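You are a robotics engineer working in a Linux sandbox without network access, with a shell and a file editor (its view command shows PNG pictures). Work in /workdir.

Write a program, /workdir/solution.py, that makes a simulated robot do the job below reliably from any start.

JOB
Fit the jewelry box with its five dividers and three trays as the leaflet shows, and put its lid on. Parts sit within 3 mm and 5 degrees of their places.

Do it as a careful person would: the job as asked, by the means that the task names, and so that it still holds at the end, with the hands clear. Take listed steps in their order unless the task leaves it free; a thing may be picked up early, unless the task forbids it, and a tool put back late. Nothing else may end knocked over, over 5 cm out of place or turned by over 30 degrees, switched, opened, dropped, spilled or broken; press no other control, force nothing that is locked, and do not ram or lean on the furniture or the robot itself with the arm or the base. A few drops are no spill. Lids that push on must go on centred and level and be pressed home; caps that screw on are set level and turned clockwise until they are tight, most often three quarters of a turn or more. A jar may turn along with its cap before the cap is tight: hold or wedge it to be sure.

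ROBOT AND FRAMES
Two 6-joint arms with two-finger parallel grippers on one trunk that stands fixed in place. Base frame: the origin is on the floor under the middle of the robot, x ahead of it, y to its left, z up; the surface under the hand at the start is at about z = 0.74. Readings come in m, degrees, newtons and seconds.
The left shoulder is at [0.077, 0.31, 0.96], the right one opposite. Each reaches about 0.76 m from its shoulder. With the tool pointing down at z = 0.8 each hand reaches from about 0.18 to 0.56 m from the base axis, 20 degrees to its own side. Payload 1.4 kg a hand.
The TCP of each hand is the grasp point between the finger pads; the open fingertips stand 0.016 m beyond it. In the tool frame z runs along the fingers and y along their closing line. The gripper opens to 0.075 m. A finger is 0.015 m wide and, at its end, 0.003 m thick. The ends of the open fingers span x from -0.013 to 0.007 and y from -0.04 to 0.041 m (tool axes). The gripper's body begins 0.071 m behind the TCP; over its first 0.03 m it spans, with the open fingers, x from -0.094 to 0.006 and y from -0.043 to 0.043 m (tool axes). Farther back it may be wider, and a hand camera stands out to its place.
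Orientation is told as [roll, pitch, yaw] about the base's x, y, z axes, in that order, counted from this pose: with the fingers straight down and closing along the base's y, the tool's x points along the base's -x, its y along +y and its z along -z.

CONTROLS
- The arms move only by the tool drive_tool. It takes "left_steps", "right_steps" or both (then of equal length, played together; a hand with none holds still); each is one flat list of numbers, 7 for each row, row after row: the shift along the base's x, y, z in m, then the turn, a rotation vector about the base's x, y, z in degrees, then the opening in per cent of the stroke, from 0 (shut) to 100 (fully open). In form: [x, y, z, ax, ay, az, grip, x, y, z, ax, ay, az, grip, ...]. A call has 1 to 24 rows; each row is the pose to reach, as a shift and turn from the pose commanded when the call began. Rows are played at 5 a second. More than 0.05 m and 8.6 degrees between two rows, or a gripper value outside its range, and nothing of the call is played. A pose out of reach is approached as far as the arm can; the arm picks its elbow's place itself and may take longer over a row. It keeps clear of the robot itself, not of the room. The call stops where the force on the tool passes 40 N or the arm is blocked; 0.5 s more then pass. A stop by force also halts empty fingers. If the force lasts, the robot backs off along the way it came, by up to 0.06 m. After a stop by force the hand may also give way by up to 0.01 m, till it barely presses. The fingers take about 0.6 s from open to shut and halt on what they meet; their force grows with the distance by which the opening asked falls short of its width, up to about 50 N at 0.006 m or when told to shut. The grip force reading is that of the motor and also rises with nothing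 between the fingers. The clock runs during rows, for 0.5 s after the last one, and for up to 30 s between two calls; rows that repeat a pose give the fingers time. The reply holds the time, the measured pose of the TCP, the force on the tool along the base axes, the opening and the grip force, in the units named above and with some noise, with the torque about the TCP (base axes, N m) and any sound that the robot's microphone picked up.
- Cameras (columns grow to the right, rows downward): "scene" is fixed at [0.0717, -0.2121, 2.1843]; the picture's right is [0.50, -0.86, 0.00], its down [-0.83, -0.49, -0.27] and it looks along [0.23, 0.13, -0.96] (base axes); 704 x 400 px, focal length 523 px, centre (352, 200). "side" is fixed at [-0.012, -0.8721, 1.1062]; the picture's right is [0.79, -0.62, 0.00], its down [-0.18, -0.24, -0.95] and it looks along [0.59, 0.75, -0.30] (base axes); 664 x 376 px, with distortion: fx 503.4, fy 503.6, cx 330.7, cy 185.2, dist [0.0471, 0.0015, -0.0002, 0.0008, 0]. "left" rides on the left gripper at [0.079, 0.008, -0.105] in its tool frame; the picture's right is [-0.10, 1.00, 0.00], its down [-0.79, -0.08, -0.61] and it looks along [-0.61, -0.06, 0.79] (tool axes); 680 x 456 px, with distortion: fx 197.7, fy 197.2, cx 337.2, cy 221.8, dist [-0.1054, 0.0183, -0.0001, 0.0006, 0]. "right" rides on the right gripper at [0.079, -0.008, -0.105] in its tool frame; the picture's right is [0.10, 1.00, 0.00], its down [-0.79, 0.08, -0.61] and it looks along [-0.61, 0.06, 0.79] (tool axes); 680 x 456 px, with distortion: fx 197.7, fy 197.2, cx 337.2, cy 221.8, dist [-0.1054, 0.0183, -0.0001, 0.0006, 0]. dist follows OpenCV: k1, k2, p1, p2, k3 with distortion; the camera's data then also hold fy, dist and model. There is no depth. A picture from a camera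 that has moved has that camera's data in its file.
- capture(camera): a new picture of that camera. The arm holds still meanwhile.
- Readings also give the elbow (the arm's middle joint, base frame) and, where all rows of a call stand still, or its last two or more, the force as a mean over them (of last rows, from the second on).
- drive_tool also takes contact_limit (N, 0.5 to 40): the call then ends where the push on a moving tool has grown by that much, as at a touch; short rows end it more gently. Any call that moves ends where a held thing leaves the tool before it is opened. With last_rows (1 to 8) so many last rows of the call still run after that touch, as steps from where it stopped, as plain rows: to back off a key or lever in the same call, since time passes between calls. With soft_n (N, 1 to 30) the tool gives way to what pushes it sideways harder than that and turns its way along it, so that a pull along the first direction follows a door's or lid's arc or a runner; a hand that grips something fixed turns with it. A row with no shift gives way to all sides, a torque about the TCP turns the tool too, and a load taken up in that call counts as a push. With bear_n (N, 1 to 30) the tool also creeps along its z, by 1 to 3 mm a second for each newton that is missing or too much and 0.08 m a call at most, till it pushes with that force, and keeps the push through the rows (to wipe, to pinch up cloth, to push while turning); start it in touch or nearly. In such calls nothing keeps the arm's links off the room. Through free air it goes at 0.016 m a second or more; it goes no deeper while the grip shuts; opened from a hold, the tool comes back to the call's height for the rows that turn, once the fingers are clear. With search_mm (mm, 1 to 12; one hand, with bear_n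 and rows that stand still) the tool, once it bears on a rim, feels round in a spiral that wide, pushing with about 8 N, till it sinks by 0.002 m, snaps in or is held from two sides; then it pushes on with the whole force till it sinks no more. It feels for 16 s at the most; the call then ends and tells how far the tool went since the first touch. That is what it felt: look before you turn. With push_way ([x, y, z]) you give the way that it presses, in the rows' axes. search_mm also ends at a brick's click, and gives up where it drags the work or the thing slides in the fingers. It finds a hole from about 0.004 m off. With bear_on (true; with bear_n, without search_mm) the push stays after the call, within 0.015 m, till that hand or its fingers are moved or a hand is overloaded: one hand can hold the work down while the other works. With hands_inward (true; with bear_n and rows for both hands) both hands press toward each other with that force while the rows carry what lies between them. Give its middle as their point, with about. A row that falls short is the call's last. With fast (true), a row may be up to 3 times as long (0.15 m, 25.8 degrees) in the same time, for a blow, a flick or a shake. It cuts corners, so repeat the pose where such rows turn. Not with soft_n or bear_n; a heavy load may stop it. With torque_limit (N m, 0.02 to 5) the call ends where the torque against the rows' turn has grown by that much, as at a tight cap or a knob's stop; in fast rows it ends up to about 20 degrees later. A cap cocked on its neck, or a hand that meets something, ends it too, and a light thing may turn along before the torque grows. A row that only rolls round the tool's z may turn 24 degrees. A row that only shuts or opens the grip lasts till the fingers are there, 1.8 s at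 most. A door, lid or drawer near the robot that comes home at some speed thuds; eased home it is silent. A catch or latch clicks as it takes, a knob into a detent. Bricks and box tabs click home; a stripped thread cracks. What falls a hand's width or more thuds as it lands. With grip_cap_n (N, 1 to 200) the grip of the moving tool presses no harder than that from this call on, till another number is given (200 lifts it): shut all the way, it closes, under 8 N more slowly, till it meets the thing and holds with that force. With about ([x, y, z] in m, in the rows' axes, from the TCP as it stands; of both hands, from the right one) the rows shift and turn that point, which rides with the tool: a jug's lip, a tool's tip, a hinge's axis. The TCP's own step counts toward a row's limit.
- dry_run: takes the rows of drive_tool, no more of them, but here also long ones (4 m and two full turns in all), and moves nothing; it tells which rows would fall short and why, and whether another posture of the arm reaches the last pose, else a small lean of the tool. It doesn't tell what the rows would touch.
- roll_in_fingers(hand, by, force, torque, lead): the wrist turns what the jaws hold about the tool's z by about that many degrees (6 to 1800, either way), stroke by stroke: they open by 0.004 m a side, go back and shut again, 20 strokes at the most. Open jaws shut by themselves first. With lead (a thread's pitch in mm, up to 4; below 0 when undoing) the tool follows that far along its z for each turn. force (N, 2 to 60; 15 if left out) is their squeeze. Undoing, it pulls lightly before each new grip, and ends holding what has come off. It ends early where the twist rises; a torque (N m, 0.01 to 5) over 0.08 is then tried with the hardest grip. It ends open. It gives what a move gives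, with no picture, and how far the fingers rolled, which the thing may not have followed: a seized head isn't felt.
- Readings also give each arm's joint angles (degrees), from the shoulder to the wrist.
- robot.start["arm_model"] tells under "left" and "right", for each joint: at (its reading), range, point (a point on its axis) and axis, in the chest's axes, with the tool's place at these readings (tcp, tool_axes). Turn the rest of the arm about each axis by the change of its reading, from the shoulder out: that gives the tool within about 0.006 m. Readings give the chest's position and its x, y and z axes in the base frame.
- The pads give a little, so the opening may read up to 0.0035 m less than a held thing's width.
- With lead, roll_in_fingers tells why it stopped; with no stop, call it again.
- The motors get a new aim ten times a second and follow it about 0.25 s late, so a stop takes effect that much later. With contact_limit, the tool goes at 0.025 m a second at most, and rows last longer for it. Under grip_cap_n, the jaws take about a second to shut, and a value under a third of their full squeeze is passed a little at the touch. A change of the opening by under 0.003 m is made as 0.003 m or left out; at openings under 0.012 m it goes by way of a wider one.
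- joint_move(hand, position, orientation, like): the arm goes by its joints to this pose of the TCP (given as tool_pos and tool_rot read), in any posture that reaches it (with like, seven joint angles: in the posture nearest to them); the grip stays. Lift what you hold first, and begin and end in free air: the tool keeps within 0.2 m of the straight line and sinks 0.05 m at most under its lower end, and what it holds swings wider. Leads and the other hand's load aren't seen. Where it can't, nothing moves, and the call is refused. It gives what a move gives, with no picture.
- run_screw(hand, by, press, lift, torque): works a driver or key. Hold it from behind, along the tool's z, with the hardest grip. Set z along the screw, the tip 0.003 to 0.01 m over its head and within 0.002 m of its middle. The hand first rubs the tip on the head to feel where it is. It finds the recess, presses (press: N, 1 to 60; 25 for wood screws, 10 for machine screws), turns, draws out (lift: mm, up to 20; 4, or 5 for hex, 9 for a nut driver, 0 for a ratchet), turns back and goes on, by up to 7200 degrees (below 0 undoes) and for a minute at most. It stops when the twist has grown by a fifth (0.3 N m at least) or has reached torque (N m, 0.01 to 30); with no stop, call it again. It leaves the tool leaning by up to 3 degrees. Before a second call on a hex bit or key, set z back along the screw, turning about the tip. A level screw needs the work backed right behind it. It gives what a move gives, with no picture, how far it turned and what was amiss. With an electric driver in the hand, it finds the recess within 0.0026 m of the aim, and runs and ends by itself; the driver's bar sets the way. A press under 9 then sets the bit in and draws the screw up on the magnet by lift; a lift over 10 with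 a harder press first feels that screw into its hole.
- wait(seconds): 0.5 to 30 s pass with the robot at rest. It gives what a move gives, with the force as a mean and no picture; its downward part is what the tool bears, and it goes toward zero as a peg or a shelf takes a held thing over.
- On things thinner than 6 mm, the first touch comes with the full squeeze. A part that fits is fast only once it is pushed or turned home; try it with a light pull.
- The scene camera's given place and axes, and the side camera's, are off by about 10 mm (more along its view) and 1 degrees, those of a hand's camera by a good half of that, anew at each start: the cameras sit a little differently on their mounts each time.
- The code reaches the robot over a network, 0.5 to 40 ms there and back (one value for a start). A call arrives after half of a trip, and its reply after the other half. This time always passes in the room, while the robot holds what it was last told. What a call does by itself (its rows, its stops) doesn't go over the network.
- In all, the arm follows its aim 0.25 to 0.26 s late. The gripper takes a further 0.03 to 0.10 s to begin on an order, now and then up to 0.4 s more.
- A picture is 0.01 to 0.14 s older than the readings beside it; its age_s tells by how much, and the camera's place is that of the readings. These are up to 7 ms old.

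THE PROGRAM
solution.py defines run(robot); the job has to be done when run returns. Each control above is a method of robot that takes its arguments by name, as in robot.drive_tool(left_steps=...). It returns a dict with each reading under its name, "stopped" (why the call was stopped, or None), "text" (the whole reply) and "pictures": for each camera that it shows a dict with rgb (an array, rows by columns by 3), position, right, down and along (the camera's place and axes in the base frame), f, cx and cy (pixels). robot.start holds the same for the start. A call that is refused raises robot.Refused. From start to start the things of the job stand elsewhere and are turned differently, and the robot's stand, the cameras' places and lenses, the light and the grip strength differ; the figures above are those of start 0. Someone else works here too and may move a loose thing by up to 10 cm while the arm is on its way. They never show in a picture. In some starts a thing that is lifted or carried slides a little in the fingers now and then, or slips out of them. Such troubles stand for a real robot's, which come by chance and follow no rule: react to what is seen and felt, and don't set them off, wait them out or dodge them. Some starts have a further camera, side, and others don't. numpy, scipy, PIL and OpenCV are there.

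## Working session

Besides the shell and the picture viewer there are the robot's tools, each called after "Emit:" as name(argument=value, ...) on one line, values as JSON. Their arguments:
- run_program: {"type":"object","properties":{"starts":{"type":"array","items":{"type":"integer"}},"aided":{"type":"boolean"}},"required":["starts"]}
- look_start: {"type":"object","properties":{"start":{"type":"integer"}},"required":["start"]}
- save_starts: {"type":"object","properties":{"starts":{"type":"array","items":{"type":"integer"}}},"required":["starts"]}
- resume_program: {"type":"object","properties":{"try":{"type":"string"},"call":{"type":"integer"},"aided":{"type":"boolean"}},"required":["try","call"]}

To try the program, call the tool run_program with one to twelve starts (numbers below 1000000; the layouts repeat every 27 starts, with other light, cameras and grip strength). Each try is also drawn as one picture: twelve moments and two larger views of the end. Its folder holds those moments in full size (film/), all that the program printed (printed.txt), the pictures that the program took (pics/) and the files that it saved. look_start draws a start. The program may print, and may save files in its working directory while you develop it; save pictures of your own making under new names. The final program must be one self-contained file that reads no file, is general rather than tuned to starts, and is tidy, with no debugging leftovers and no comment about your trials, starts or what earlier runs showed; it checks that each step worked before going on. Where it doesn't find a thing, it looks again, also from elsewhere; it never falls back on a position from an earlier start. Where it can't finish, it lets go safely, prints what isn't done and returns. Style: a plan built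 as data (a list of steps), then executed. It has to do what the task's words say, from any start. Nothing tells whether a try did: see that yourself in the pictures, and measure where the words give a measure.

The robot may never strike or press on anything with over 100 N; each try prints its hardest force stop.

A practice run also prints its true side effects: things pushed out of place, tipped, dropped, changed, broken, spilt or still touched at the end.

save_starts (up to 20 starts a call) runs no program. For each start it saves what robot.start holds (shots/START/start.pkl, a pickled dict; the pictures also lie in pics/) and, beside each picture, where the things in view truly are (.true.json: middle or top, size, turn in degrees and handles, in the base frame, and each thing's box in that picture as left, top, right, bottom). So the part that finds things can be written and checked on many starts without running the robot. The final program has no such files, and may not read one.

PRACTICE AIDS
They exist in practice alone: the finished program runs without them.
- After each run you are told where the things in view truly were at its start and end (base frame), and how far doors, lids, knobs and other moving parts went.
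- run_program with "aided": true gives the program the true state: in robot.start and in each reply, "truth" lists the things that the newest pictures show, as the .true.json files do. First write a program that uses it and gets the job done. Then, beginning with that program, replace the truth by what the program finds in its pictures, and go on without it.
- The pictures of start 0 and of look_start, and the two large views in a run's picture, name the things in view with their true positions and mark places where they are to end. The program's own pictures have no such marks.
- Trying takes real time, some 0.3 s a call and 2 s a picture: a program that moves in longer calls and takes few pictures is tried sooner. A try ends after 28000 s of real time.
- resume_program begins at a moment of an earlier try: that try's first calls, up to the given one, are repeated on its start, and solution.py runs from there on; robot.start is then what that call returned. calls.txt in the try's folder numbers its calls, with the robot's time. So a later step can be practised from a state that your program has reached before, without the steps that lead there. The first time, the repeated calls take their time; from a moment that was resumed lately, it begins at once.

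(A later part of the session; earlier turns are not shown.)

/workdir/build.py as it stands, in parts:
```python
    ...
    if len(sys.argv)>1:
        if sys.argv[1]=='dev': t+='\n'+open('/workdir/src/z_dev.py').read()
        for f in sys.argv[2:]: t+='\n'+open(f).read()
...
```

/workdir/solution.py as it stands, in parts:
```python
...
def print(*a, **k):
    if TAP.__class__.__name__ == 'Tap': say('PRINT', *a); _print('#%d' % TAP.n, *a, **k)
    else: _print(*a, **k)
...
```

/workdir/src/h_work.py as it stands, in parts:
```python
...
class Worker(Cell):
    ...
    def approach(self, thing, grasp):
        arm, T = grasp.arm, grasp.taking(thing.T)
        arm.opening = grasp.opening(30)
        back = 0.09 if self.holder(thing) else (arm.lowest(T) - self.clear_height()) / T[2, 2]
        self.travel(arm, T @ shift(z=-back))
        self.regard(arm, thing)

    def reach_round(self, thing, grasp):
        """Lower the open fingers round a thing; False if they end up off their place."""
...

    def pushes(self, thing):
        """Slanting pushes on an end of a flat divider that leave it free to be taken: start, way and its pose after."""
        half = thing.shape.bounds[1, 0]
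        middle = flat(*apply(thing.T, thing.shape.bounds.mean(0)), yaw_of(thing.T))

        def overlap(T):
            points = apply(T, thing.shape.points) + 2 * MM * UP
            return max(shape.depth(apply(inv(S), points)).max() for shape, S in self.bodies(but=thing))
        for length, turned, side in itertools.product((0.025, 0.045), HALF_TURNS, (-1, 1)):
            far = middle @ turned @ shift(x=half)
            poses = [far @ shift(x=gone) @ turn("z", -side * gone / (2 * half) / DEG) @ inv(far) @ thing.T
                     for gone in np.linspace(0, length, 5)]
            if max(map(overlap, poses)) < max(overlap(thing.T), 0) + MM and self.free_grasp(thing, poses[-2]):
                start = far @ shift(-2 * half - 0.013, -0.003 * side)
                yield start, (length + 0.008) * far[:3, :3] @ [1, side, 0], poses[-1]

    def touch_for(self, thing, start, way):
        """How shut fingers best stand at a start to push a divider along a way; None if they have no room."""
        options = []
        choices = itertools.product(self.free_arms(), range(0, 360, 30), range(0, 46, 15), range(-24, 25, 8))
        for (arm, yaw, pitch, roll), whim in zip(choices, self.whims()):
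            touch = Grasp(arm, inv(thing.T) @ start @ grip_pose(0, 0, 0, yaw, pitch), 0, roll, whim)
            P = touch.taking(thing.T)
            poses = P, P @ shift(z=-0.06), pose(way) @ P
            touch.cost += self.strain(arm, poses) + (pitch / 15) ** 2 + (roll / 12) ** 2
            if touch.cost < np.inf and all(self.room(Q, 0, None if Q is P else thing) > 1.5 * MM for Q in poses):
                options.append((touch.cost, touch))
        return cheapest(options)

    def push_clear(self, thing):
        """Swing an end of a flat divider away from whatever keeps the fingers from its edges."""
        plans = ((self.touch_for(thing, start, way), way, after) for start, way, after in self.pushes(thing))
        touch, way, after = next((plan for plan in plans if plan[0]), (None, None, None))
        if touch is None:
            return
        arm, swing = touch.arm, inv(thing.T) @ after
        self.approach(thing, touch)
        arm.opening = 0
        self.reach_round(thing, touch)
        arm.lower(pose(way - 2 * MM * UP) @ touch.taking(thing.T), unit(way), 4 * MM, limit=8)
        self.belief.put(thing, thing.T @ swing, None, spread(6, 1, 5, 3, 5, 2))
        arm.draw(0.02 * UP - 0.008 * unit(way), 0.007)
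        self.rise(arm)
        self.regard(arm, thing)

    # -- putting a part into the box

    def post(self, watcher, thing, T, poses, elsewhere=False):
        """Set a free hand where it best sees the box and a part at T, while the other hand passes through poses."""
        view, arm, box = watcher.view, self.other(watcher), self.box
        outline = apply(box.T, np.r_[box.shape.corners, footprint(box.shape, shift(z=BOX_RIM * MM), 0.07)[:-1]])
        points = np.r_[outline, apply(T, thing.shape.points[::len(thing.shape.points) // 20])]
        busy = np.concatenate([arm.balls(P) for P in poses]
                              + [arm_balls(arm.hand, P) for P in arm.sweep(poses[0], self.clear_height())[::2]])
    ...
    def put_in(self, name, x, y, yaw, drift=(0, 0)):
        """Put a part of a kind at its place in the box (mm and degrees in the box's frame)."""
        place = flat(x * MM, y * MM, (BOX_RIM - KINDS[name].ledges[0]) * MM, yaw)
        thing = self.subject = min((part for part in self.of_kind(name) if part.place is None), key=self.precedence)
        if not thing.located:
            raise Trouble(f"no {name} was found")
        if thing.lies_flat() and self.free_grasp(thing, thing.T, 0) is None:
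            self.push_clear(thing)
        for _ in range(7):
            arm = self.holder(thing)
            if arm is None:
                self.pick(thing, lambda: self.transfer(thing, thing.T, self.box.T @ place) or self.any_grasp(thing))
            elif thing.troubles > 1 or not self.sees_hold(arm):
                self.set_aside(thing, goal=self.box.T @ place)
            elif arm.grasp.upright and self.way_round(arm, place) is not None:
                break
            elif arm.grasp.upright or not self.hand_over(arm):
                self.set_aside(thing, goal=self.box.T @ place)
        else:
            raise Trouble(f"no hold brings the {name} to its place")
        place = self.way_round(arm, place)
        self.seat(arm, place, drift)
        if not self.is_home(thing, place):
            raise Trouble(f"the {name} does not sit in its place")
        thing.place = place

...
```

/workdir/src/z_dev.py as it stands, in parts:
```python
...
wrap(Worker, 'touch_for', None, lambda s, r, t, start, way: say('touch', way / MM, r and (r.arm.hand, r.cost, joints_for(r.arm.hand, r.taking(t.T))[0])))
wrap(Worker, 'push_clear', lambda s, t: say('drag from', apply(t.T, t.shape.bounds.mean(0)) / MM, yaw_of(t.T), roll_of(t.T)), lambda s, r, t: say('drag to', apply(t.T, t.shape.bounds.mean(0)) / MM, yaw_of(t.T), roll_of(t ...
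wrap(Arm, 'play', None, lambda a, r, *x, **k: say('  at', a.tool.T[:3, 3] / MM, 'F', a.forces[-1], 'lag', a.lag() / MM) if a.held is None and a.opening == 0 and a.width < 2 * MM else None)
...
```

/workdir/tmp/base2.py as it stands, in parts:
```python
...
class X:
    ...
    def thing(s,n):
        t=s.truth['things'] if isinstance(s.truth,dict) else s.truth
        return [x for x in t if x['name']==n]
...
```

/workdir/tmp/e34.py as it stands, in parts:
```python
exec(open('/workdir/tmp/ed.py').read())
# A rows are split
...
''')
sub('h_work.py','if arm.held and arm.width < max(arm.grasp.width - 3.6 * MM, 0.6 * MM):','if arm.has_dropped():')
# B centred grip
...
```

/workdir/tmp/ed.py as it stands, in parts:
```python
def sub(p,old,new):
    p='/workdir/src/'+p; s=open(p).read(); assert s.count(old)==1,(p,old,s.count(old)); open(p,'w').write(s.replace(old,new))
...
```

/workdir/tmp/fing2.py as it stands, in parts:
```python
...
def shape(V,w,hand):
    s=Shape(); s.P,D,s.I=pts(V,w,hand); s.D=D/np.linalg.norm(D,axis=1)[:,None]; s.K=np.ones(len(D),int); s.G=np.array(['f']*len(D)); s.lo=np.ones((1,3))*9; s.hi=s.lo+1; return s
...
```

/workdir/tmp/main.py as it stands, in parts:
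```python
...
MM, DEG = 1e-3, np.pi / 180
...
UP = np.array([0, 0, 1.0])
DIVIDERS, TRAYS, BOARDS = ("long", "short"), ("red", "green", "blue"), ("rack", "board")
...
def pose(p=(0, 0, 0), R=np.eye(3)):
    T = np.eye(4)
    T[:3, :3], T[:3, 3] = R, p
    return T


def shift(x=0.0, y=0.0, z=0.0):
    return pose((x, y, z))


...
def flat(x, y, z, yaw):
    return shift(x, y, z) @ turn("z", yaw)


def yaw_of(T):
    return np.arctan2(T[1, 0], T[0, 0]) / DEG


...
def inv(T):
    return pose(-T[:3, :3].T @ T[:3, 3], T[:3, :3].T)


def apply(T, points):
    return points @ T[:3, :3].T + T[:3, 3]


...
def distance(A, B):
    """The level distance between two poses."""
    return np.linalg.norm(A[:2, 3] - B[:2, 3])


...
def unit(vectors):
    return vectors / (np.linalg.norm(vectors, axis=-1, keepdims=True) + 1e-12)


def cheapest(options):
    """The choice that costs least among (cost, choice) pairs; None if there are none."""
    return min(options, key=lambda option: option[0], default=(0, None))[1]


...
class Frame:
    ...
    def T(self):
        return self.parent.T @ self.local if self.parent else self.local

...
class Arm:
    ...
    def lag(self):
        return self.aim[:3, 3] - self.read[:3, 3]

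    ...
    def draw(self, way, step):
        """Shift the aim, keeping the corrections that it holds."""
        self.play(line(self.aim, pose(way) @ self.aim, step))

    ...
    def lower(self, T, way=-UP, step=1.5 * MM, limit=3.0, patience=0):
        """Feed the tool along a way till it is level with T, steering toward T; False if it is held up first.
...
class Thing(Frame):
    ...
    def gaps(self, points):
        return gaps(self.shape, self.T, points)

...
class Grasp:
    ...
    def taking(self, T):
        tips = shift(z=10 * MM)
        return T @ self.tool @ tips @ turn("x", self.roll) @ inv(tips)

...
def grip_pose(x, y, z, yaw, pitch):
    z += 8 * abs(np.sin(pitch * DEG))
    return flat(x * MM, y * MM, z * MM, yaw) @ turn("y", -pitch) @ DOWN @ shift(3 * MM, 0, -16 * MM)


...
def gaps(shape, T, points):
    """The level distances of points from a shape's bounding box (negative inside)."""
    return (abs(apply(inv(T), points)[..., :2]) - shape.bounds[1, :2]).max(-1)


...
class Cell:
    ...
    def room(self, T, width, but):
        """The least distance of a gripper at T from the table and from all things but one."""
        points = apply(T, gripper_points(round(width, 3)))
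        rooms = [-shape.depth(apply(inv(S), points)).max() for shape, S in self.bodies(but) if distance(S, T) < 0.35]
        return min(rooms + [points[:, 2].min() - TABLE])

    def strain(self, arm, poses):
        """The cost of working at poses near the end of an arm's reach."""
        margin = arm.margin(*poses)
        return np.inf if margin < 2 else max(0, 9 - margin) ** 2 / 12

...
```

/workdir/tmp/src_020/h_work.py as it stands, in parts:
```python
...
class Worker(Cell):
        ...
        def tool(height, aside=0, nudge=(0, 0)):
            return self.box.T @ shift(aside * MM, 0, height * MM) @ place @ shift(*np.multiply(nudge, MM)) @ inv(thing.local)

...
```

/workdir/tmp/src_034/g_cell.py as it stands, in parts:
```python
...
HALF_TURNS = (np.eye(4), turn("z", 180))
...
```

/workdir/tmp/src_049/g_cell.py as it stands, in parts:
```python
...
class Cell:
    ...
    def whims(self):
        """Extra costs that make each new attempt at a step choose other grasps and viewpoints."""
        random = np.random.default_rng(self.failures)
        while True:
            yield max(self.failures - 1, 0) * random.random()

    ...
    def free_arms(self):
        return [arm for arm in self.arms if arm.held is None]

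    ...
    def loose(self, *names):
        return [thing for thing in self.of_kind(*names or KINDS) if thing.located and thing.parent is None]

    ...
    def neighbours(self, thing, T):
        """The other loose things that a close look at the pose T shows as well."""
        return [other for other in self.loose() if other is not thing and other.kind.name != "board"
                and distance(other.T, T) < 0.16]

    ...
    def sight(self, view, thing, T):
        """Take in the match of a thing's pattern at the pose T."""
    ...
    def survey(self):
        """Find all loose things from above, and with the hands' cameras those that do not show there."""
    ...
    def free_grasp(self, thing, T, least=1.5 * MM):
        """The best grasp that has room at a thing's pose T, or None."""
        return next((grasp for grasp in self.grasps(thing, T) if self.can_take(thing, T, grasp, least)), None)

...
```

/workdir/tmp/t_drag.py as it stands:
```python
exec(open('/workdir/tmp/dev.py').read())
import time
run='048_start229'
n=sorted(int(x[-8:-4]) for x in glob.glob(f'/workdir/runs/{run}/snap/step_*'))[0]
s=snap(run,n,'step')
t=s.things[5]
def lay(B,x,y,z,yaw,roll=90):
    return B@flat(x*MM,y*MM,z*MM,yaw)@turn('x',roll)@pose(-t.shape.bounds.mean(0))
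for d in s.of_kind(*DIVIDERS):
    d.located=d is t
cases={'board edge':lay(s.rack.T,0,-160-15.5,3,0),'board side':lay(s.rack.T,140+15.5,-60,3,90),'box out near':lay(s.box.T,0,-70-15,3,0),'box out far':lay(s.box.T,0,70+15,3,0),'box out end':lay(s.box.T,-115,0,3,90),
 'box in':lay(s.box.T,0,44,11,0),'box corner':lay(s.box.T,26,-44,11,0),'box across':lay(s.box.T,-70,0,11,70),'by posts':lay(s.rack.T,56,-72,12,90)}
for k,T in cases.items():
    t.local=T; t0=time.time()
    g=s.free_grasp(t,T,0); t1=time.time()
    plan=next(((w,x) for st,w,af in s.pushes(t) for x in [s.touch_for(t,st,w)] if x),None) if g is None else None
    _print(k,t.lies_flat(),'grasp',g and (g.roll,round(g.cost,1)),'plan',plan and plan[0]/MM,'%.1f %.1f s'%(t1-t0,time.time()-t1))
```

Emit:
resume_program(try="049_start2012", call=427, aided=true)

```text
start 2012: the program ran to its end; ended at 571 s after 49 calls; force stops 0; side effects: none; picture: runs/052_start2012/film.png
truly, at the start (base frame, m): jewelry box middle [0.472, 0.084, 0.771], turned -74.0 degrees; long divider middle [0.545, 0.4, 0.763], turned -96.0 degrees; long divider middle [0.593, 0.396, 0.763], turned -96.0 degrees; short divider middle [0.402, 0.415, 0.763], turned -96.0 degrees; short divider middle [0.45, 0.41, 0.763], turned -96.0 degrees; short divider middle [0.498, 0.405, 0.763], turned -96.0 degrees; red-lined tray middle [0.375, -0.406, 0.756], turned 143.0 degrees; green-lined tray middle [0.376, -0.119, 0.758], turned -139.0 degrees; blue-lined tray middle [0.518, -0.105, 0.758], turned -53.0 degrees; jewelry box lid middle [0.64, -0.267, 0.766], turned -4.0 degrees; tray board middle [0.494, -0.229, 0.744], turned -82.0 degrees; divider board middle [0.521, 0.403, 0.749], turned -96.0 degrees
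truly, at the end (base frame, m): jewelry box middle [0.35, 0.062, 0.771], turned -80.0 degrees; long divider middle [0.37, 0.066, 0.762], turned 100.0 degrees; long divider middle [0.33, 0.059, 0.762], turned -80.0 degrees; short divider middle [0.347, 0.42, 0.743], turned -96.0 degrees; short divider middle [0.358, 0.018, 0.762], turned -170.0 degrees; short divider middle [0.35, 0.062, 0.762], turned -170.0 degrees; red-lined tray middle [0.375, -0.406, 0.756], turned 143.0 degrees; green-lined tray middle [0.376, -0.119, 0.758], turned -139.0 degrees; blue-lined tray middle [0.518, -0.105, 0.758], turned -53.0 degrees; jewelry box lid middle [0.64, -0.267, 0.766], turned -4.0 degrees; divider board middle [0.523, 0.403, 0.749], turned -96.0 degrees; tray board middle [0.494, -0.229, 0.744], turned -82.0 degrees
#47 the short is not where it was
#49 end t=571 real=143
```

```bash
cd /workdir && cut -c1-260 runs/052_start2012/say.txt | tail -n +11
```

```text
#30 survey box(351,66,-80) rack(523,406,-95) board(493,-217,99) short(332,425,85) red(375,-396,141) green(375,-112,41) blue(516,-97,127) lid(634,-260,176)
#30 drag from [345.3 423.5 743.4] 84.53944415018054 85.14927012453121
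#30 touch [-29.7  36.    0. ] ('left', 0.0, array([-17.5,  27. , 127.7,  25.4,  90. ,  67. ]))
#30 approach short left pitch 85 roll 0 w 0.0 cost 0.0 [331.6 424.8 742.2] 85
#33 look L:short 1.00/139/s1
#34   at [339.5 345.3 792.1] F [-0.5  0.5  1.6] lag [ 2.3  0.4 -1.3]
#36 look L:short 1.00/28/s0
#37   at [342.2 345.4 787.9] F [0.1 1.2 0.4] lag [ 0.4  0.2 -1.1]
#38   at [340.7 344.8 783.6] F [-0.9 -0.7  1.1] lag [ 1.7  0.9 -0.7]
#39   at [341.7 346.2 779.7] F [-0.5 -0.8  1.6] lag [ 1.  -0.1 -0.9]
#40   at [342.5 345.9 775.8] F [ 0.1 -0.7  1. ] lag [ 0.1  0.1 -1. ]
#41   at [341.8 345.8 771.8] F [0.  0.1 0.5] lag [ 0.4  0.1 -0.9]
#42   at [341.8 346.9 767.6] F [-0.3  0.5  0.9] lag [ 0.2 -0.9 -0.7]
#43   at [341.8 346.1 763.8] F [ 0.5 -0.5  0.2] lag [ 0.  -0.5 -0.9]
#44   at [341.9 346.6 759.9] F [-0.2  0.2  1.3] lag [-0.3 -1.  -1. ]
#45   at [342.1 346.5 756.8] F [0.1 0.3 1.1] lag [-0.8 -1.2 -1. ]
#47 look L:short?-
#47 PRINT the short is not where it was
#49 look 
#49 [([0.347, 0.42, 0.743], 90), ([0.358, 0.018, 0.762], 0), ([0.35, 0.062, 0.762], 0)]
#49 PRINT end t=571 real=143
```

```bash
cd /workdir && cat > tmp/p_053.py <<'EOF'
exec(open('/workdir/tmp/ed.py').read())
sub('h_work.py','''range(0, 360, 30), range(0, 46, 15), range(-24, 25, 8))''','''range(90, 271, 15), range(0, 46, 15), range(-24, 25, 8))''')
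sub('h_work.py','''touch.cost += self.strain(arm, poses) + (pitch / 15) ** 2 + (roll / 12) ** 2''','''touch.cost += self.strain(arm, poses) + (yaw / 60 - 3) ** 2 + (pitch / 15) ** 2 + (roll / 12) ** 2''')
sub('h_work.py','''"""How shut fingers best stand at a start to push a divider along a way; None if they have no room."""''','''"""How shut fingers best stand at a start to push a divider along a way, in sight of their camera; or None."""''')
sub('h_work.py','''        plans = ((self.touch_for(thing, start, way), way, after) for start, way, after in self.pushes(thing))
        touch, way, after = next((plan for plan in plans if plan[0]), (None, None, None))
        if touch is None:
            return
''','''        plans = [(self.touch_for(thing, start, way), way, after) for start, way, after in self.pushes(thing)]
        plan = cheapest((plan[0].cost + 50 * np.linalg.norm(plan[1]), plan) for plan in plans if plan[0])
        if plan is None:
            return
        touch, way, after = plan
''')
EOF
python tmp/p_053.py; python build.py dev tmp/x_2012.py
```

```text
2225 lines
```

Emit:
resume_program(try="049_start2012", call=427, aided=true)

```text
start 2012: the program ran to its end; ended at 617 s after 65 calls; force stops 0; side effects: none; picture: runs/053_start2012/film.png
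truly, at the start (base frame, m): jewelry box middle [0.472, 0.084, 0.771], turned -74.0 degrees; long divider middle [0.545, 0.4, 0.763], turned -96.0 degrees; long divider middle [0.593, 0.396, 0.763], turned -96.0 degrees; short divider middle [0.402, 0.415, 0.763], turned -96.0 degrees; short divider middle [0.45, 0.41, 0.763], turned -96.0 degrees; short divider middle [0.498, 0.405, 0.763], turned -96.0 degrees; red-lined tray middle [0.375, -0.406, 0.756], turned 143.0 degrees; green-lined tray middle [0.376, -0.119, 0.758], turned -139.0 degrees; blue-lined tray middle [0.518, -0.105, 0.758], turned -53.0 degrees; jewelry box lid middle [0.64, -0.267, 0.766], turned -4.0 degrees; tray board middle [0.494, -0.229, 0.744], turned -82.0 degrees; divider board middle [0.521, 0.403, 0.749], turned -96.0 degrees
truly, at the end (base frame, m): jewelry box middle [0.35, 0.062, 0.771], turned -80.0 degrees; long divider middle [0.37, 0.066, 0.762], turned 100.0 degrees; long divider middle [0.33, 0.059, 0.762], turned -80.0 degrees; short divider middle [0.347, 0.429, 0.743], turned -98.0 degrees; short divider middle [0.358, 0.018, 0.762], turned -170.0 degrees; short divider middle [0.35, 0.062, 0.762], turned -170.0 degrees; red-lined tray middle [0.375, -0.406, 0.756], turned 143.0 degrees; green-lined tray middle [0.376, -0.119, 0.758], turned -139.0 degrees; blue-lined tray middle [0.518, -0.105, 0.758], turned -53.0 degrees; jewelry box lid middle [0.64, -0.267, 0.766], turned -4.0 degrees; divider board middle [0.523, 0.403, 0.749], turned -96.0 degrees; tray board middle [0.494, -0.229, 0.744], turned -82.0 degrees
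#63 no grasp reaches the short
#65 end t=617 real=241
```

```bash
cd /workdir && cut -c1-260 runs/053_start2012/say.txt | tail -n +11
```

```text
#30 survey box(351,66,-80) rack(523,406,-95) board(493,-216,99) short(332,424,84) red(374,-396,141) green(375,-112,40) blue(516,-97,127) lid(632,-259,176)
#30 drag from [345.3 423.2 744.8] 84.40836946044048 85.62315818573836
#30 touch [-29.6  36.1   0. ] ('left', 0.0, array([ -1.6,  23.4, 133.2,  23.4,  90. , -97.2]))
#30 touch [-36.1 -29.6   0. ] ('left', 0.0, array([-38.4,  39.8, 103.9,  36.3,  90. ,  46. ]))
#30 touch [-47.6  57.9   0. ] ('left', 0.0625, array([ -1.7,  25. , 130.5,  24.5,  90. , -82.2]))
#30 touch [-57.9 -47.6   0. ] ('left', 0.0, array([-38.4,  39.8, 103.9,  36.3,  90. ,  46. ]))
#30 approach short left pitch 86 roll 0 w 0.0 cost 0.0 [331.6 424.5 743.7] 84
#33 look L:short 1.00/103/s1
#34   at [340.1 350.8 790.2] F [0.1 0.6 0.5] lag [1.9 0.  0.2]
#36 look L:short 1.00/86/s1
#37   at [341.4 350.8 786.6] F [-1.   1.5  0.1] lag [ 1.7 -0.1 -0.1]
#38   at [341.9 350.4 782.4] F [-0.9 -0.1  1.1] lag [1.5 0.4 0.1]
#39   at [343.4 350.8 778.8] F [-0.1 -0.4  1.8] lag [ 0.1  0.2 -0.3]
#40   at [342.9 351.4 774.6] F [-0.2 -0.6  0.9] lag [ 0.2 -0.2 -0.1]
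#41   at [343.1 351.6 770.8] F [-0.2  0.2  1. ] lag [-0.3 -0.5 -0.3]
#42   at [343.3 352.  767. ] F [0.2 0.8 1. ] lag [-1.  -1.  -0.5]
#43   at [342.1 351.3 763.3] F [-0.6  0.9  1. ] lag [-0.3 -0.4 -0.8]
#44   at [342.1 351.3 759.4] F [ 0.  -0.2  0.8] lag [-0.4 -0.4 -0.9]
#45   at [341.8 352.  755.9] F [-1.9 -0.4  2.9] lag [-0.3 -1.  -0.7]
#47 look L:short 0.99/92/s1
#48   at [342.1 353.  755.4] F [ 0.9 -2.8  7.1] lag [-2.5  0.7 -0.3]
#49   at [341.3 353.6 755.4] F [ 1.  -3.7  6.2] lag [-4.6  2.9 -0.2]
#50   at [340.7 353.8 755. ] F [ 2.4 -5.6  8.2] lag [-6.8  5.6  0.3]
#51   at [340.3 354.1 754.8] F [ 0.7 -6.6  9.8] lag [-9.   8.3  0.7]
#52   at [339.7 355.  754.9] F [ 0.6 -9.5 13.6] lag [-11.1  10.4   1. ]
#53   at [339.3 355.2 755. ] F [ 2.4 -9.4 12.5] lag [-13.4  13.2   1.1]
#54   at [332.8 361.9 774. ] F [-1.   0.3 -1.5] lag [-1.8  0.3  2.1]
#55   at [335.3 362.2 840.6] F [ 0.6 -0.6 -0.4] lag [-4.3  0.   1.5]
#57 look L:short 1.00/106/s14
#59 look L:short 1.00/166/s0
#59 drag to [340.9 438.6 744.7] 82.16734974451933 89.25558137372447 [([0.347, 0.429, 0.743], 90), ([0.358, 0.018, 0.762], 0), ([0.35, 0.062, 0.762], 0)]
#59 approach short left pitch 89 roll 12 w 27.7 cost 4.1 [327.3 440.5 744.5] 82
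#63 look L:short 1.00/106/s1
#63 PRINT no grasp reaches the short
#65 look 
#65 [([0.347, 0.429, 0.743], 90), ([0.358, 0.018, 0.762], 0), ([0.35, 0.062, 0.762], 0)]
#65 PRINT end t=617 real=241
```

```bash
cd /workdir && cat > tmp/p_054.py <<'EOF'
exec(open('/workdir/tmp/ed.py').read())
sub('h_work.py','''        arm.lower(pose(way - 2 * MM * UP) @ touch.taking(thing.T), unit(way), 4 * MM, limit=8)
''','''        arm.lower(shift(z=-5 * MM) @ arm.tool.T, limit=2)
        end = pose(way + 2.5 * MM * UP) @ arm.tool.T     # just clear of the ground, where the fingertips would stick
        arm.draw(3 * MM * UP, 0.002)
        arm.lower(end, unit(way), 4 * MM, limit=8)
''')
EOF
python tmp/p_054.py; python build.py dev tmp/x_2012.py
```

```text
2228 lines
```

Emit:
resume_program(try="049_start2012", call=427, aided=true)

```text
start 2012: the program ran to its end; ended at 626 s after 89 calls; force stops 0; side effects: none; picture: runs/054_start2012/film.png
truly, at the start (base frame, m): jewelry box middle [0.472, 0.084, 0.771], turned -74.0 degrees; long divider middle [0.545, 0.4, 0.763], turned -96.0 degrees; long divider middle [0.593, 0.396, 0.763], turned -96.0 degrees; short divider middle [0.402, 0.415, 0.763], turned -96.0 degrees; short divider middle [0.45, 0.41, 0.763], turned -96.0 degrees; short divider middle [0.498, 0.405, 0.763], turned -96.0 degrees; red-lined tray middle [0.375, -0.406, 0.756], turned 143.0 degrees; green-lined tray middle [0.376, -0.119, 0.758], turned -139.0 degrees; blue-lined tray middle [0.518, -0.105, 0.758], turned -53.0 degrees; jewelry box lid middle [0.64, -0.267, 0.766], turned -4.0 degrees; tray board middle [0.494, -0.229, 0.744], turned -82.0 degrees; divider board middle [0.521, 0.403, 0.749], turned -96.0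 degrees
truly, at the end (base frame, m): jewelry box middle [0.35, 0.062, 0.771], turned -80.0 degrees; long divider middle [0.37, 0.066, 0.762], turned 100.0 degrees; long divider middle [0.33, 0.059, 0.762], turned -80.0 degrees; short divider middle [0.357, 0.436, 0.743], turned -95.0 degrees; short divider middle [0.358, 0.018, 0.762], turned -170.0 degrees; short divider middle [0.35, 0.062, 0.762], turned -170.0 degrees; red-lined tray middle [0.375, -0.406, 0.756], turned 143.0 degrees; green-lined tray middle [0.376, -0.119, 0.758], turned -139.0 degrees; blue-lined tray middle [0.518, -0.105, 0.758], turned -53.0 degrees; jewelry box lid middle [0.64, -0.267, 0.766], turned -4.0 degrees; divider board middle [0.529, 0.402, 0.749], turned -95.0 degrees; tray board middle [0.494, -0.229, 0.744], turned -82.0 degrees
#87 the fingers missed the short
#89 end t=626 real=273
```

```bash
cd /workdir && cut -c1-260 runs/054_start2012/say.txt | tail -n +12
```

```text
#30 drag from [344.6 423.2 744.5] 84.6505563189626 85.5999785831598
#30 touch [-29.8  35.9   0. ] ('left', 0.0, array([ -1.6,  23.4, 133.3,  23.3,  90. , -97. ]))
#30 touch [-35.9 -29.8   0. ] ('left', 0.0, array([-38.6,  39.7, 104.1,  36.2,  90. ,  46.1]))
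#30 touch [-47.8  57.7   0. ] ('left', 0.0625, array([ -1.7,  25. , 130.6,  24.4,  90. , -82. ]))
#30 touch [-57.7 -47.8   0. ] ('left', 0.0, array([-38.6,  39.7, 104.1,  36.2,  90. ,  46.1]))
#30 approach short left pitch 86 roll 0 w 0.0 cost 0.0 [330.9 424.5 743.5] 85
#33 look L:short 1.00/103/s1
#34   at [338.7 350.7 789.6] F [-1.2  0.1 -0.3] lag [2.9 0.1 0.5]
#36 look L:short 1.00/86/s0
#37   at [340.5 350.8 786. ] F [-2.   0.8  1. ] lag [2.3 0.2 0.3]
#38   at [341.2 350.5 782. ] F [-2.   1.2  0.7] lag [2.1 0.5 0.3]
#39   at [343.  351.1 778.1] F [-0.6  0.2  1.1] lag [0.5 0.1 0.1]
#40   at [343.5 350.9 774.5] F [-0.2  0.5  1.3] lag [-0.5  0.3 -0.2]
#41   at [342.3 351.2 769.5] F [0.  0.5 0.4] lag [0.  0.1 0.8]
#42   at [342.4 351.5 766.9] F [0.5 0.3 1. ] lag [-0.4 -0.1 -0.6]
#43   at [342.1 351.2 763.1] F [-0.6 -0.6  0.6] lag [-0.4  0.1 -0.8]
#44   at [342.1 351.3 758.4] F [-0.1 -0.1  1.4] lag [-0.7  0.1 -0.1]
#45   at [341.2 352.5 756. ] F [-1.1  0.2  1.4] lag [-0.1 -1.  -0.4]
#47 look L:short 0.99/91/s2
#48   at [342.8 351.  755.8] F [-2.7 -0.9  6.5] lag [-0.6 -0.8 -1.5]
#49   at [342.6 350.9 756.2] F [ 0.6 -1.   0.6] lag [-0.4 -0.7  1.1]
#50   at [338.8 354.5 756.5] F [ 1.8  0.  -0.4] lag [ 1.  -1.2  1.5]
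#51   at [336.9 357.  757.5] F [ 0.7 -1.2 -0.7] lag [ 0.5 -0.4  1.1]
#52   at [334.1 360.7 757.4] F [ 1.4  0.2 -1.4] lag [ 1.  -0.9  1.5]
#53   at [331.8 362.7 758.8] F [ 1.5  0.2 -1.2] lag [0.9 0.3 0.4]
#54   at [330.8 366.7 758.2] F [-1.3 -0.5 -0.3] lag [-0.4 -0.4  0.9]
#55   at [328.7 369.  759.6] F [ 1.4 -0.1 -1. ] lag [-1.1  0.2 -0.5]
#56   at [323.2 371.3 758.2] F [ 0.7 -1.3 -0.9] lag [1.7 0.9 0.4]
#57   at [321.5 374.1 758.3] F [ 1.2 -0.5 -1. ] lag [1.4 1.6 0.4]
#58   at [319.  378.9 757.2] F [ 1.3  0.1 -0.3] lag [1.8 0.3 1.5]
#59   at [317.2 382.1 758.2] F [ 1.5 -0.4 -0.3] lag [1.2 0.3 0.9]
#60   at [315.7 384.5 757.9] F [ 1.1 -0.4 -1.4] lag [0.1 0.9 1.2]
#61   at [314.3 387.5 757.8] F [ 1.9  0.1 -1.6] lag [-0.9  0.6  1.4]
#62   at [320.7 382.1 777.7] F [-0.1  0.2 -0.7] lag [-2.2 -0.2  1.5]
#63   at [322.3 382.5 841.5] F [ 0.7  0.7 -0.9] lag [-3.8 -0.6  0.6]
#65 look L:short 1.00/153/s8
#67 look L:short 1.00/153/s0
#67 drag to [341.2 444.6 744.6] 80.21842049882774 88.11351527813143 [([0.347, 0.437, 0.743], 90), ([0.358, 0.018, 0.762], 0), ([0.35, 0.062, 0.762], 0)]
#67 approach short left pitch 88 roll 9 w 27.8 cost 6.7 [327.6 447.  744.2] 80
#71 look L:short 1.00/113/s1
#74 look L:short 1.00/119/s0
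#85 look L:short 1.00/113/s1
#86   at [330.6 387.3 761.3] F [-2.6  0.4 11.7] lag [ 1.1  3.9 -2.9]
#87 PRINT the fingers missed the short
#89 look 
#89 [([0.357, 0.436, 0.743], 90), ([0.358, 0.018, 0.762], 0), ([0.35, 0.062, 0.762], 0)]
#89 PRINT end t=626 real=273
```

```bash
cd /workdir && python - <<'EOF'
import re
p='/workdir/src/h_work.py'; s=open(p).read()
a=s.index('    def pushes('); b=s.index('    # -- putting a part into the box')
new='''    def pushes(self, thing):
        """Pushes past an end of a flat divider that shift the box or a board off it: (what, from where, way)."""
        middle = flat(*apply(thing.T, thing.shape.bounds.mean(0)), yaw_of(thing.T))
        for other, half, side in itertools.product(self.loose("box", *BOARDS), HALF_TURNS, (-1, 1)):
            start = middle @ half @ shift(x=thing.shape.bounds[0, 0] - 0.016)
            across, gap, stood = side * start[:3, 1], other.gaps(start[:3, 3]), other.local
            if 0.01 < gap < 0.04 and other.gaps(start[:3, 3] + (gap + 0.01) * across) < -0.005:
                length = 0.045 if other is self.box else 0.022
                other.local = pose(0.7 * length * across) @ stood
                helps = self.free_grasp(thing, thing.T)
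                other.local = stood
                if helps:
                    yield other, start, (gap + length) * across

    def touches(self, thing, other, start, way):
        """How shut fingers can stand for a push on a divider's neighbour, with the divider in their camera's sight."""
        choices = itertools.product(self.free_arms(), range(90, 271, 15), range(0, 46, 15), range(-24, 25, 8))
        for (arm, yaw, pitch, roll), whim in zip(choices, self.whims()):
            touch = Grasp(arm, inv(thing.T) @ start @ grip_pose(0, 0, 0, yaw, pitch), 0, roll, whim)
            P = touch.taking(thing.T)
            poses = {None: P, thing: P @ shift(z=-0.06), other: pose(way) @ P}
            touch.cost += self.strain(arm, poses.values()) + (yaw / 60 - 3) ** 2 + (pitch / 15) ** 2 + (roll / 12) ** 2
            if touch.cost < np.inf and all(self.room(Q, 0, but) > 1.5 * MM for but, Q in poses.items()):
                yield touch

    def make_room(self, thing):
        """Push the box or a board a little away from a flat divider whose edge it keeps the fingers from."""
        plan = cheapest((touch.cost, (touch, way)) for other, start, way in self.pushes(thing)
                        for touch in self.touches(thing, other, start, way))
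        if plan is None:
            return
        (touch, way), arm = plan, plan[0].arm
        self.approach(thing, touch)
        arm.opening = 0
        self.reach_round(thing, touch)
        arm.lower(shift(z=-5 * MM) @ arm.tool.T, limit=2)
        end = pose(way + 2.5 * MM * UP) @ arm.tool.T     # just clear of the table, where the fingertips would stick
        arm.draw(3 * MM * UP, 0.002)
        arm.lower(end, unit(way), 4 * MM, limit=12)
        arm.draw(-0.01 * unit(way) - arm.lag() * [1, 1, 0], 0.007)
        self.survey()

'''
s=s[:a]+new+s[b:]
s=s.replace('self.push_clear(thing)','self.make_room(thing)')
open(p,'w').write(s)
p='/workdir/src/g_cell.py'; s=open(p).read()
old='''                and distance(other.T, T) < 0.16]'''
assert old in s
s=s.replace(old,'''                and (distance(other.T, T) < 0.16 or other is self.rack and other.gaps(T[:3, 3]) < 0.05)]''')
open(p,'w').write(s)
p='/workdir/src/z_dev.py'; s=open(p).read()
s=re.sub(r"wrap\(Worker, 'touch_for'.*\n","",s).replace("'push_clear'","'make_room'")
open(p,'w').write(s)
p='/workdir/tmp/x_2012.py'; s=open(p).read(); open(p,'w').write(s.replace('push_clear','make_room'))
p='/workdir/tmp/t_drag.py'; s=open(p).read()
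s=s.replace("next(((w,x) for st,w,af in s.pushes(t) for x in [s.touch_for(t,st,w)] if x),None)","cheapest((x.cost,(w,x,o.kind.name)) for o,st,w in s.pushes(t) for x in s.touches(t,o,st,w))").replace("plan and plan[0]/MM","plan and (plan[0]/MM,plan[2],plan[1].arm.hand,plan[1].roll,round(plan[1].cost,1))"); open(p,'w').write(s)
EOF
python build.py dev tmp/x_2012.py
```

```text
2220 lines
```

Emit:
resume_program(try="049_start2012", call=427, aided=true)

```text
start 2012: the program ran to its end; ended at 637 s after 88 calls; force stops 0; side effects: jewelry cross is still touched; picture: runs/055_start2012/film.png
truly, at the start (base frame, m): jewelry box middle [0.472, 0.084, 0.771], turned -74.0 degrees; long divider middle [0.545, 0.4, 0.763], turned -96.0 degrees; long divider middle [0.593, 0.396, 0.763], turned -96.0 degrees; short divider middle [0.402, 0.415, 0.763], turned -96.0 degrees; short divider middle [0.45, 0.41, 0.763], turned -96.0 degrees; short divider middle [0.498, 0.405, 0.763], turned -96.0 degrees; red-lined tray middle [0.375, -0.406, 0.756], turned 143.0 degrees; green-lined tray middle [0.376, -0.119, 0.758], turned -139.0 degrees; blue-lined tray middle [0.518, -0.105, 0.758], turned -53.0 degrees; jewelry box lid middle [0.64, -0.267, 0.766], turned -4.0 degrees; tray board middle [0.494, -0.229, 0.744], turned -82.0 degrees; divider board middle [0.521, 0.403, 0.749], turned -96.0 degrees
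truly, at the end (base frame, m): jewelry box middle [0.35, 0.062, 0.771], turned -80.0 degrees; long divider middle [0.37, 0.066, 0.762], turned 100.0 degrees; long divider middle [0.33, 0.059, 0.762], turned -80.0 degrees; short divider middle [0.351, 0.423, 0.869], turned -96.0 degrees; short divider middle [0.358, 0.018, 0.762], turned -170.0 degrees; short divider middle [0.35, 0.062, 0.762], turned -170.0 degrees; red-lined tray middle [0.375, -0.406, 0.756], turned 143.0 degrees; green-lined tray middle [0.376, -0.119, 0.758], turned -139.0 degrees; blue-lined tray middle [0.518, -0.105, 0.758], turned -53.0 degrees; jewelry box lid middle [0.64, -0.267, 0.766], turned -4.0 degrees; divider board middle [0.553, 0.407, 0.749], turned -93.0 degrees; tray board middle [0.494, -0.229, 0.744], turned -82.0 degrees
#88 end t=637 real=327
```

```bash
cd /workdir && cut -c1-260 runs/055_start2012/say.txt | tail -n +11; python tmp/t_drag.py
```

```text
#30 survey box(351,66,-79) rack(523,406,-95) board(493,-216,99) short(332,424,85) red(374,-396,141) green(375,-112,41) blue(516,-97,127) lid(632,-259,176)
#30 drag from [345.2 423.2 744.4] 84.50160965141018 85.60030596665729
#30 approach short left pitch 86 roll 0 w 0.0 cost 0.0 [331.5 424.5 743.4] 85
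#33 look L:short 1.00/98/s1 L:rack 0.98/240/s1
#34   at [336.7 347.9 789.6] F [-0.5 -0.4  0.6] lag [ 2.4  0.2 -0.6]
#36 look L:short 1.00/85/s0 L:rack 0.95/184/s0
#37   at [338.8 347.9 784.9] F [-1.5  0.7  0.1] lag [1.3 0.3 0.2]
#38   at [338.9 347.8 781.6] F [-0.5  0.8  0.9] lag [ 1.4  0.5 -0.5]
#39   at [340.1 348.4 776.9] F [-1.  -0.1  0.8] lag [0.3 0.  0.2]
#40   at [340.1 348.2 773.2] F [-1.  -0.1  0.8] lag [-0.1  0.2 -0.1]
#41   at [339.5 349.  768.9] F [ 0.4 -0.4  0.1] lag [ 0.2 -0.5  0.2]
#42   at [339.4 348.7 765.2] F [-0.3  0.4  1.4] lag [ 0.1 -0.3 -0.1]
#43   at [338.8 348.  761.5] F [ 0.1 -0.1  0.7] lag [ 0.5  0.4 -0.4]
#44   at [339.  348.5 757.2] F [-0.8  0.4  0.3] lag [ 0.3  0.2 -0. ]
#45   at [339.4 348.8 755.4] F [-0.2 -0.7  1.4] lag [-0.2 -0.  -0.3]
#47 look L:short 0.98/95/s1 L:rack 0.97/145/s0
#48   at [339.7 348.4 754.6] F [-2.1 -0.9  7.7] lag [-0.2 -0.2 -1. ]
#49   at [339.9 348.8 755.1] F [-0.1 -0.4  3.4] lag [-0.4 -0.6  1.5]
#50   at [344.8 347.9 756.6] F [-1.7 -0.9  1. ] lag [-1.3 -0.3  0.7]
#51   at [351.1 347.8 758.1] F [-1.3  0.   0.7] lag [-3.6 -0.6 -0.6]
#52   at [353.3 347.9 757.1] F [-1.9 -0.5  0.5] lag [-1.9 -1.2  0. ]
#53   at [353.7 347.2 757.1] F [-2.4  0.6  1.3] lag [ 1.7 -1.2  0. ]
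#54   at [354.2 346.8 757.2] F [-3.1  0.9  1.1] lag [ 5.2 -1.2 -0.1]
#55   at [356.6 346.5 758.5] F [-3.5 -0.9  0.2] lag [ 6.8 -1.2 -1.4]
#56   at [357.3 346.3 758.6] F [-3.8  0.5  2.4] lag [10.  -1.3 -2. ]
#57   at [357.1 346.6 757.7] F [-5.1 -0.8  4.8] lag [14.2 -1.8 -1.6]
#58   at [357.3 347.1 757.2] F [-5.  -0.2  7.6] lag [18.  -2.7 -1.3]
#59   at [358.2 347.8 757.2] F [-4.1 -0.9  5.9] lag [21.1 -3.9 -1.4]
#60   at [365.9 346.3 757.1] F [-3.4 -0.5  4.4] lag [17.3 -3.2 -1.3]
#61   at [368.6 345.9 756.8] F [-6.  -0.7  5.8] lag [18.6 -3.3 -1. ]
#62   at [376.8 345.3 756.8] F [-4.5  0.7  3.3] lag [14.4 -3.2 -0.9]
#63   at [377.1 345.2 756.6] F [-5.8 -0.2  6.7] lag [17.1 -3.6 -0.6]
#64   at [386.4 343.9 756.6] F [-2.8 -0.3  0.9] lag [10.6 -2.7 -0.4]
#65   at [379.4 347.4 755.4] F [ 1.2 -0.4  1.3] lag [-3.  -2.5  0.8]
#66   at [380.  347.4 841.5] F [-0.1 -0.4 -1. ] lag [-3.6 -2.5  0.6]
#67   at [240.4 503.4 968.4] F [ 0.  -0.3 -1.1] lag [-0.4 -3.4  1.6]
#68 survey box(350,67,-80) rack(553,410,-93) board(492,-217,99) short(332,424,85) red(372,-397,141) green(375,-112,41) blue(515,-97,127) lid(632,-260,176)
#68 drag to [345.6 423.2 742.8] 84.64473707386688 87.90101090336252 [([0.347, 0.42, 0.743], 90), ([0.358, 0.018, 0.762], 0), ([0.35, 0.062, 0.762], 0)]
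#68 approach short left pitch 88 roll 0 w 27.8 cost 0.0 [331.9 424.5 742.3] 85
#71 look L:short 1.00/163/s0
#74 look L:short 1.00/177/s1
#85 look L:short 0.99/183/s0
#86 gripped w 26.9 miss [-0.3 -1.   2.8  0.3  0.2 -0.1] err [-2.2 -0.7 -1.1 -0.6  0.5 -2. ]
#88 PRINT end t=637 real=327
board edge True grasp None plan (array([37.4, -3. ,  0. ]), 'rack', 'left', 0, 0.0) 2.5 2.7 s
board side True grasp None plan (array([ 3. , 37.4, -0. ]), 'rack', 'left', 8, np.float64(0.9)) 1.6 2.1 s
box out near True grasp None plan (array([ 58.9, -11.2,   0. ]), 'box', 'right', 16, 1.8) 2.1 2.0 s
box out far True grasp None plan (array([-58.9,  11.2,   0. ]), 'box', 'right', 0, 2.2) 1.8 1.9 s
box out end True grasp None plan None 1.9 0.0 s
box in True grasp None plan None 1.9 0.0 s
box corner True grasp None plan None 2.3 0.0 s
box across True grasp (21, 16.2) plan None 1.8 0.0 s
by posts True grasp (-9, 3.2) plan None 0.4 0.0 s
```

```bash
cd /workdir && cat > tmp/p_056.py <<'EOF'
exec(open('/workdir/tmp/ed.py').read())
sub('h_work.py','''                length = 0.045 if other is self.box else 0.022
                other.local = pose(0.7 * length * across) @ stood
''','''                length = 0.04 if other is self.box else 0.015
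                other.local = pose(length * across) @ stood
''')
EOF
python tmp/p_056.py; python build.py dev; (python tmp/t_drag.py &  timeout 300 python tmp/mock.py 3 2>&1 | tail -2; wait); python build.py final; python - <<'EOF'
import ast,re
s=open('/workdir/solution.py').read(); t=ast.parse(s)
print([ (len(l),l) for l in s.splitlines() if len(l)>120])
names=[n.name for n in ast.walk(t) if isinstance(n,(ast.FunctionDef,ast.ClassDef))]
print([n for n in names if len(re.findall(r'\b'+n+r'\b',s))<2])
EOF
diff tmp/final_049.py solution.py
```

```text
2197 lines
board edge True grasp None plan (array([30.4, -2.4,  0. ]), 'rack', 'left', 0, 0.0) 2.7 3.6 s
board side True grasp None plan (array([ 2.4, 30.4, -0. ]), 'rack', 'left', 8, np.float64(0.9)) 2.7 3.4 s
box out near True grasp None plan (array([ 54. , -10.2,   0. ]), 'box', 'right', 16, 1.8) 3.1 3.1 s
box out far True grasp None plan (array([-54. ,  10.2,   0. ]), 'box', 'right', 0, 2.2) 2.7 2.9 s
box out end True grasp None plan None 2.5 0.0 s
box in True grasp None plan None 2.8 0.0 s
box corner True grasp None plan None 3.2 0.0 s
box across True grasp (21, 16.2) plan None 2.7 0.0 s
by posts True grasp (-9, 3.2) plan None 0.8 0.0 s
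#771 done
#771 end t=542 real=72
2060 lines
[]
['run']
933a934,937
>     def lies_flat(self):
>         """Whether it is a loose divider that lies on one of its faces."""
>         return self.kind.name in DIVIDERS and self.parent is None and abs(self.T[2, 1]) > np.cos(20 * DEG)
> 
1173c1177
<                 and distance(other.T, T) < 0.16]
---
>                 and (distance(other.T, T) < 0.16 or other is self.rack and other.gaps(T[:3, 3]) < 0.05)]
1755a1760,1801
>     def pushes(self, thing):
>         """Pushes past an end of a flat divider that shift the box or a board off it: (what, from where, way)."""
>         middle = flat(*apply(thing.T, thing.shape.bounds.mean(0)), yaw_of(thing.T))
>         for other, half, side in itertools.product(self.loose("box", *BOARDS), HALF_TURNS, (-1, 1)):
>             start = middle @ half @ shift(x=thing.shape.bounds[0, 0] - 0.016)
>             across, gap, stood = side * start[:3, 1], other.gaps(start[:3, 3]), other.local
>             if 0.01 < gap < 0.04 and other.gaps(start[:3, 3] + (gap + 0.01) * across) < -0.005:
>                 length = 0.04 if other is self.box else 0.015
>                 other.local = pose(length * across) @ stood
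>                 helps = self.free_grasp(thing, thing.T)
>                 other.local = stood
>                 if helps:
>                     yield other, start, (gap + length) * across
> 
>     def touches(self, thing, other, start, way):
>         """How shut fingers can stand for a push on a divider's neighbour, with the divider in their camera's sight."""
>         choices = itertools.product(self.free_arms(), range(90, 271, 15), range(0, 46, 15), range(-24, 25, 8))
>         for (arm, yaw, pitch, roll), whim in zip(choices, self.whims()):
>             touch = Grasp(arm, inv(thing.T) @ start @ grip_pose(0, 0, 0, yaw, pitch), 0, roll, whim)
>             P = touch.taking(thing.T)
>             poses = {None: P, thing: P @ shift(z=-0.06), other: pose(way) @ P}
>             touch.cost += self.strain(arm, poses.values()) + (yaw / 60 - 3) ** 2 + (pitch / 15) ** 2 + (roll / 12) ** 2
>             if touch.cost < np.inf and all(self.room(Q, 0, but) > 1.5 * MM for but, Q in poses.items()):
>                 yield touch
> 
>     def make_room(self, thing):
>         """Push the box or a board a little away from a flat divider whose edge it keeps the fingers from."""
>         plan = cheapest((touch.cost, (touch, way)) for other, start, way in self.pushes(thing)
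>                         for touch in self.touches(thing, other, start, way))
>         if plan is None:
>             return
>         (touch, way), arm = plan, plan[0].arm
>         self.approach(thing, touch)
>         arm.opening = 0
>         self.reach_round(thing, touch)
>         arm.lower(shift(z=-5 * MM) @ arm.tool.T, limit=2)
>         end = pose(way + 2.5 * MM * UP) @ arm.tool.T     # just clear of the table, where the fingertips would stick
>         arm.draw(3 * MM * UP, 0.002)
>         arm.lower(end, unit(way), 4 * MM, limit=12)
>         arm.draw(-0.01 * unit(way) - arm.lag() * [1, 1, 0], 0.007)
>         self.survey()
> 
1919a1966,1967
>         if thing.lies_flat() and self.free_grasp(thing, thing.T, 0) is None:
>             self.make_room(thing)
```

```bash
cd /workdir && cp solution.py tmp/final_056.py && rm -rf tmp/src_056 && cp -r src tmp/src_056 && grep -c "dev hooks" solution.py
```

```text
0
```

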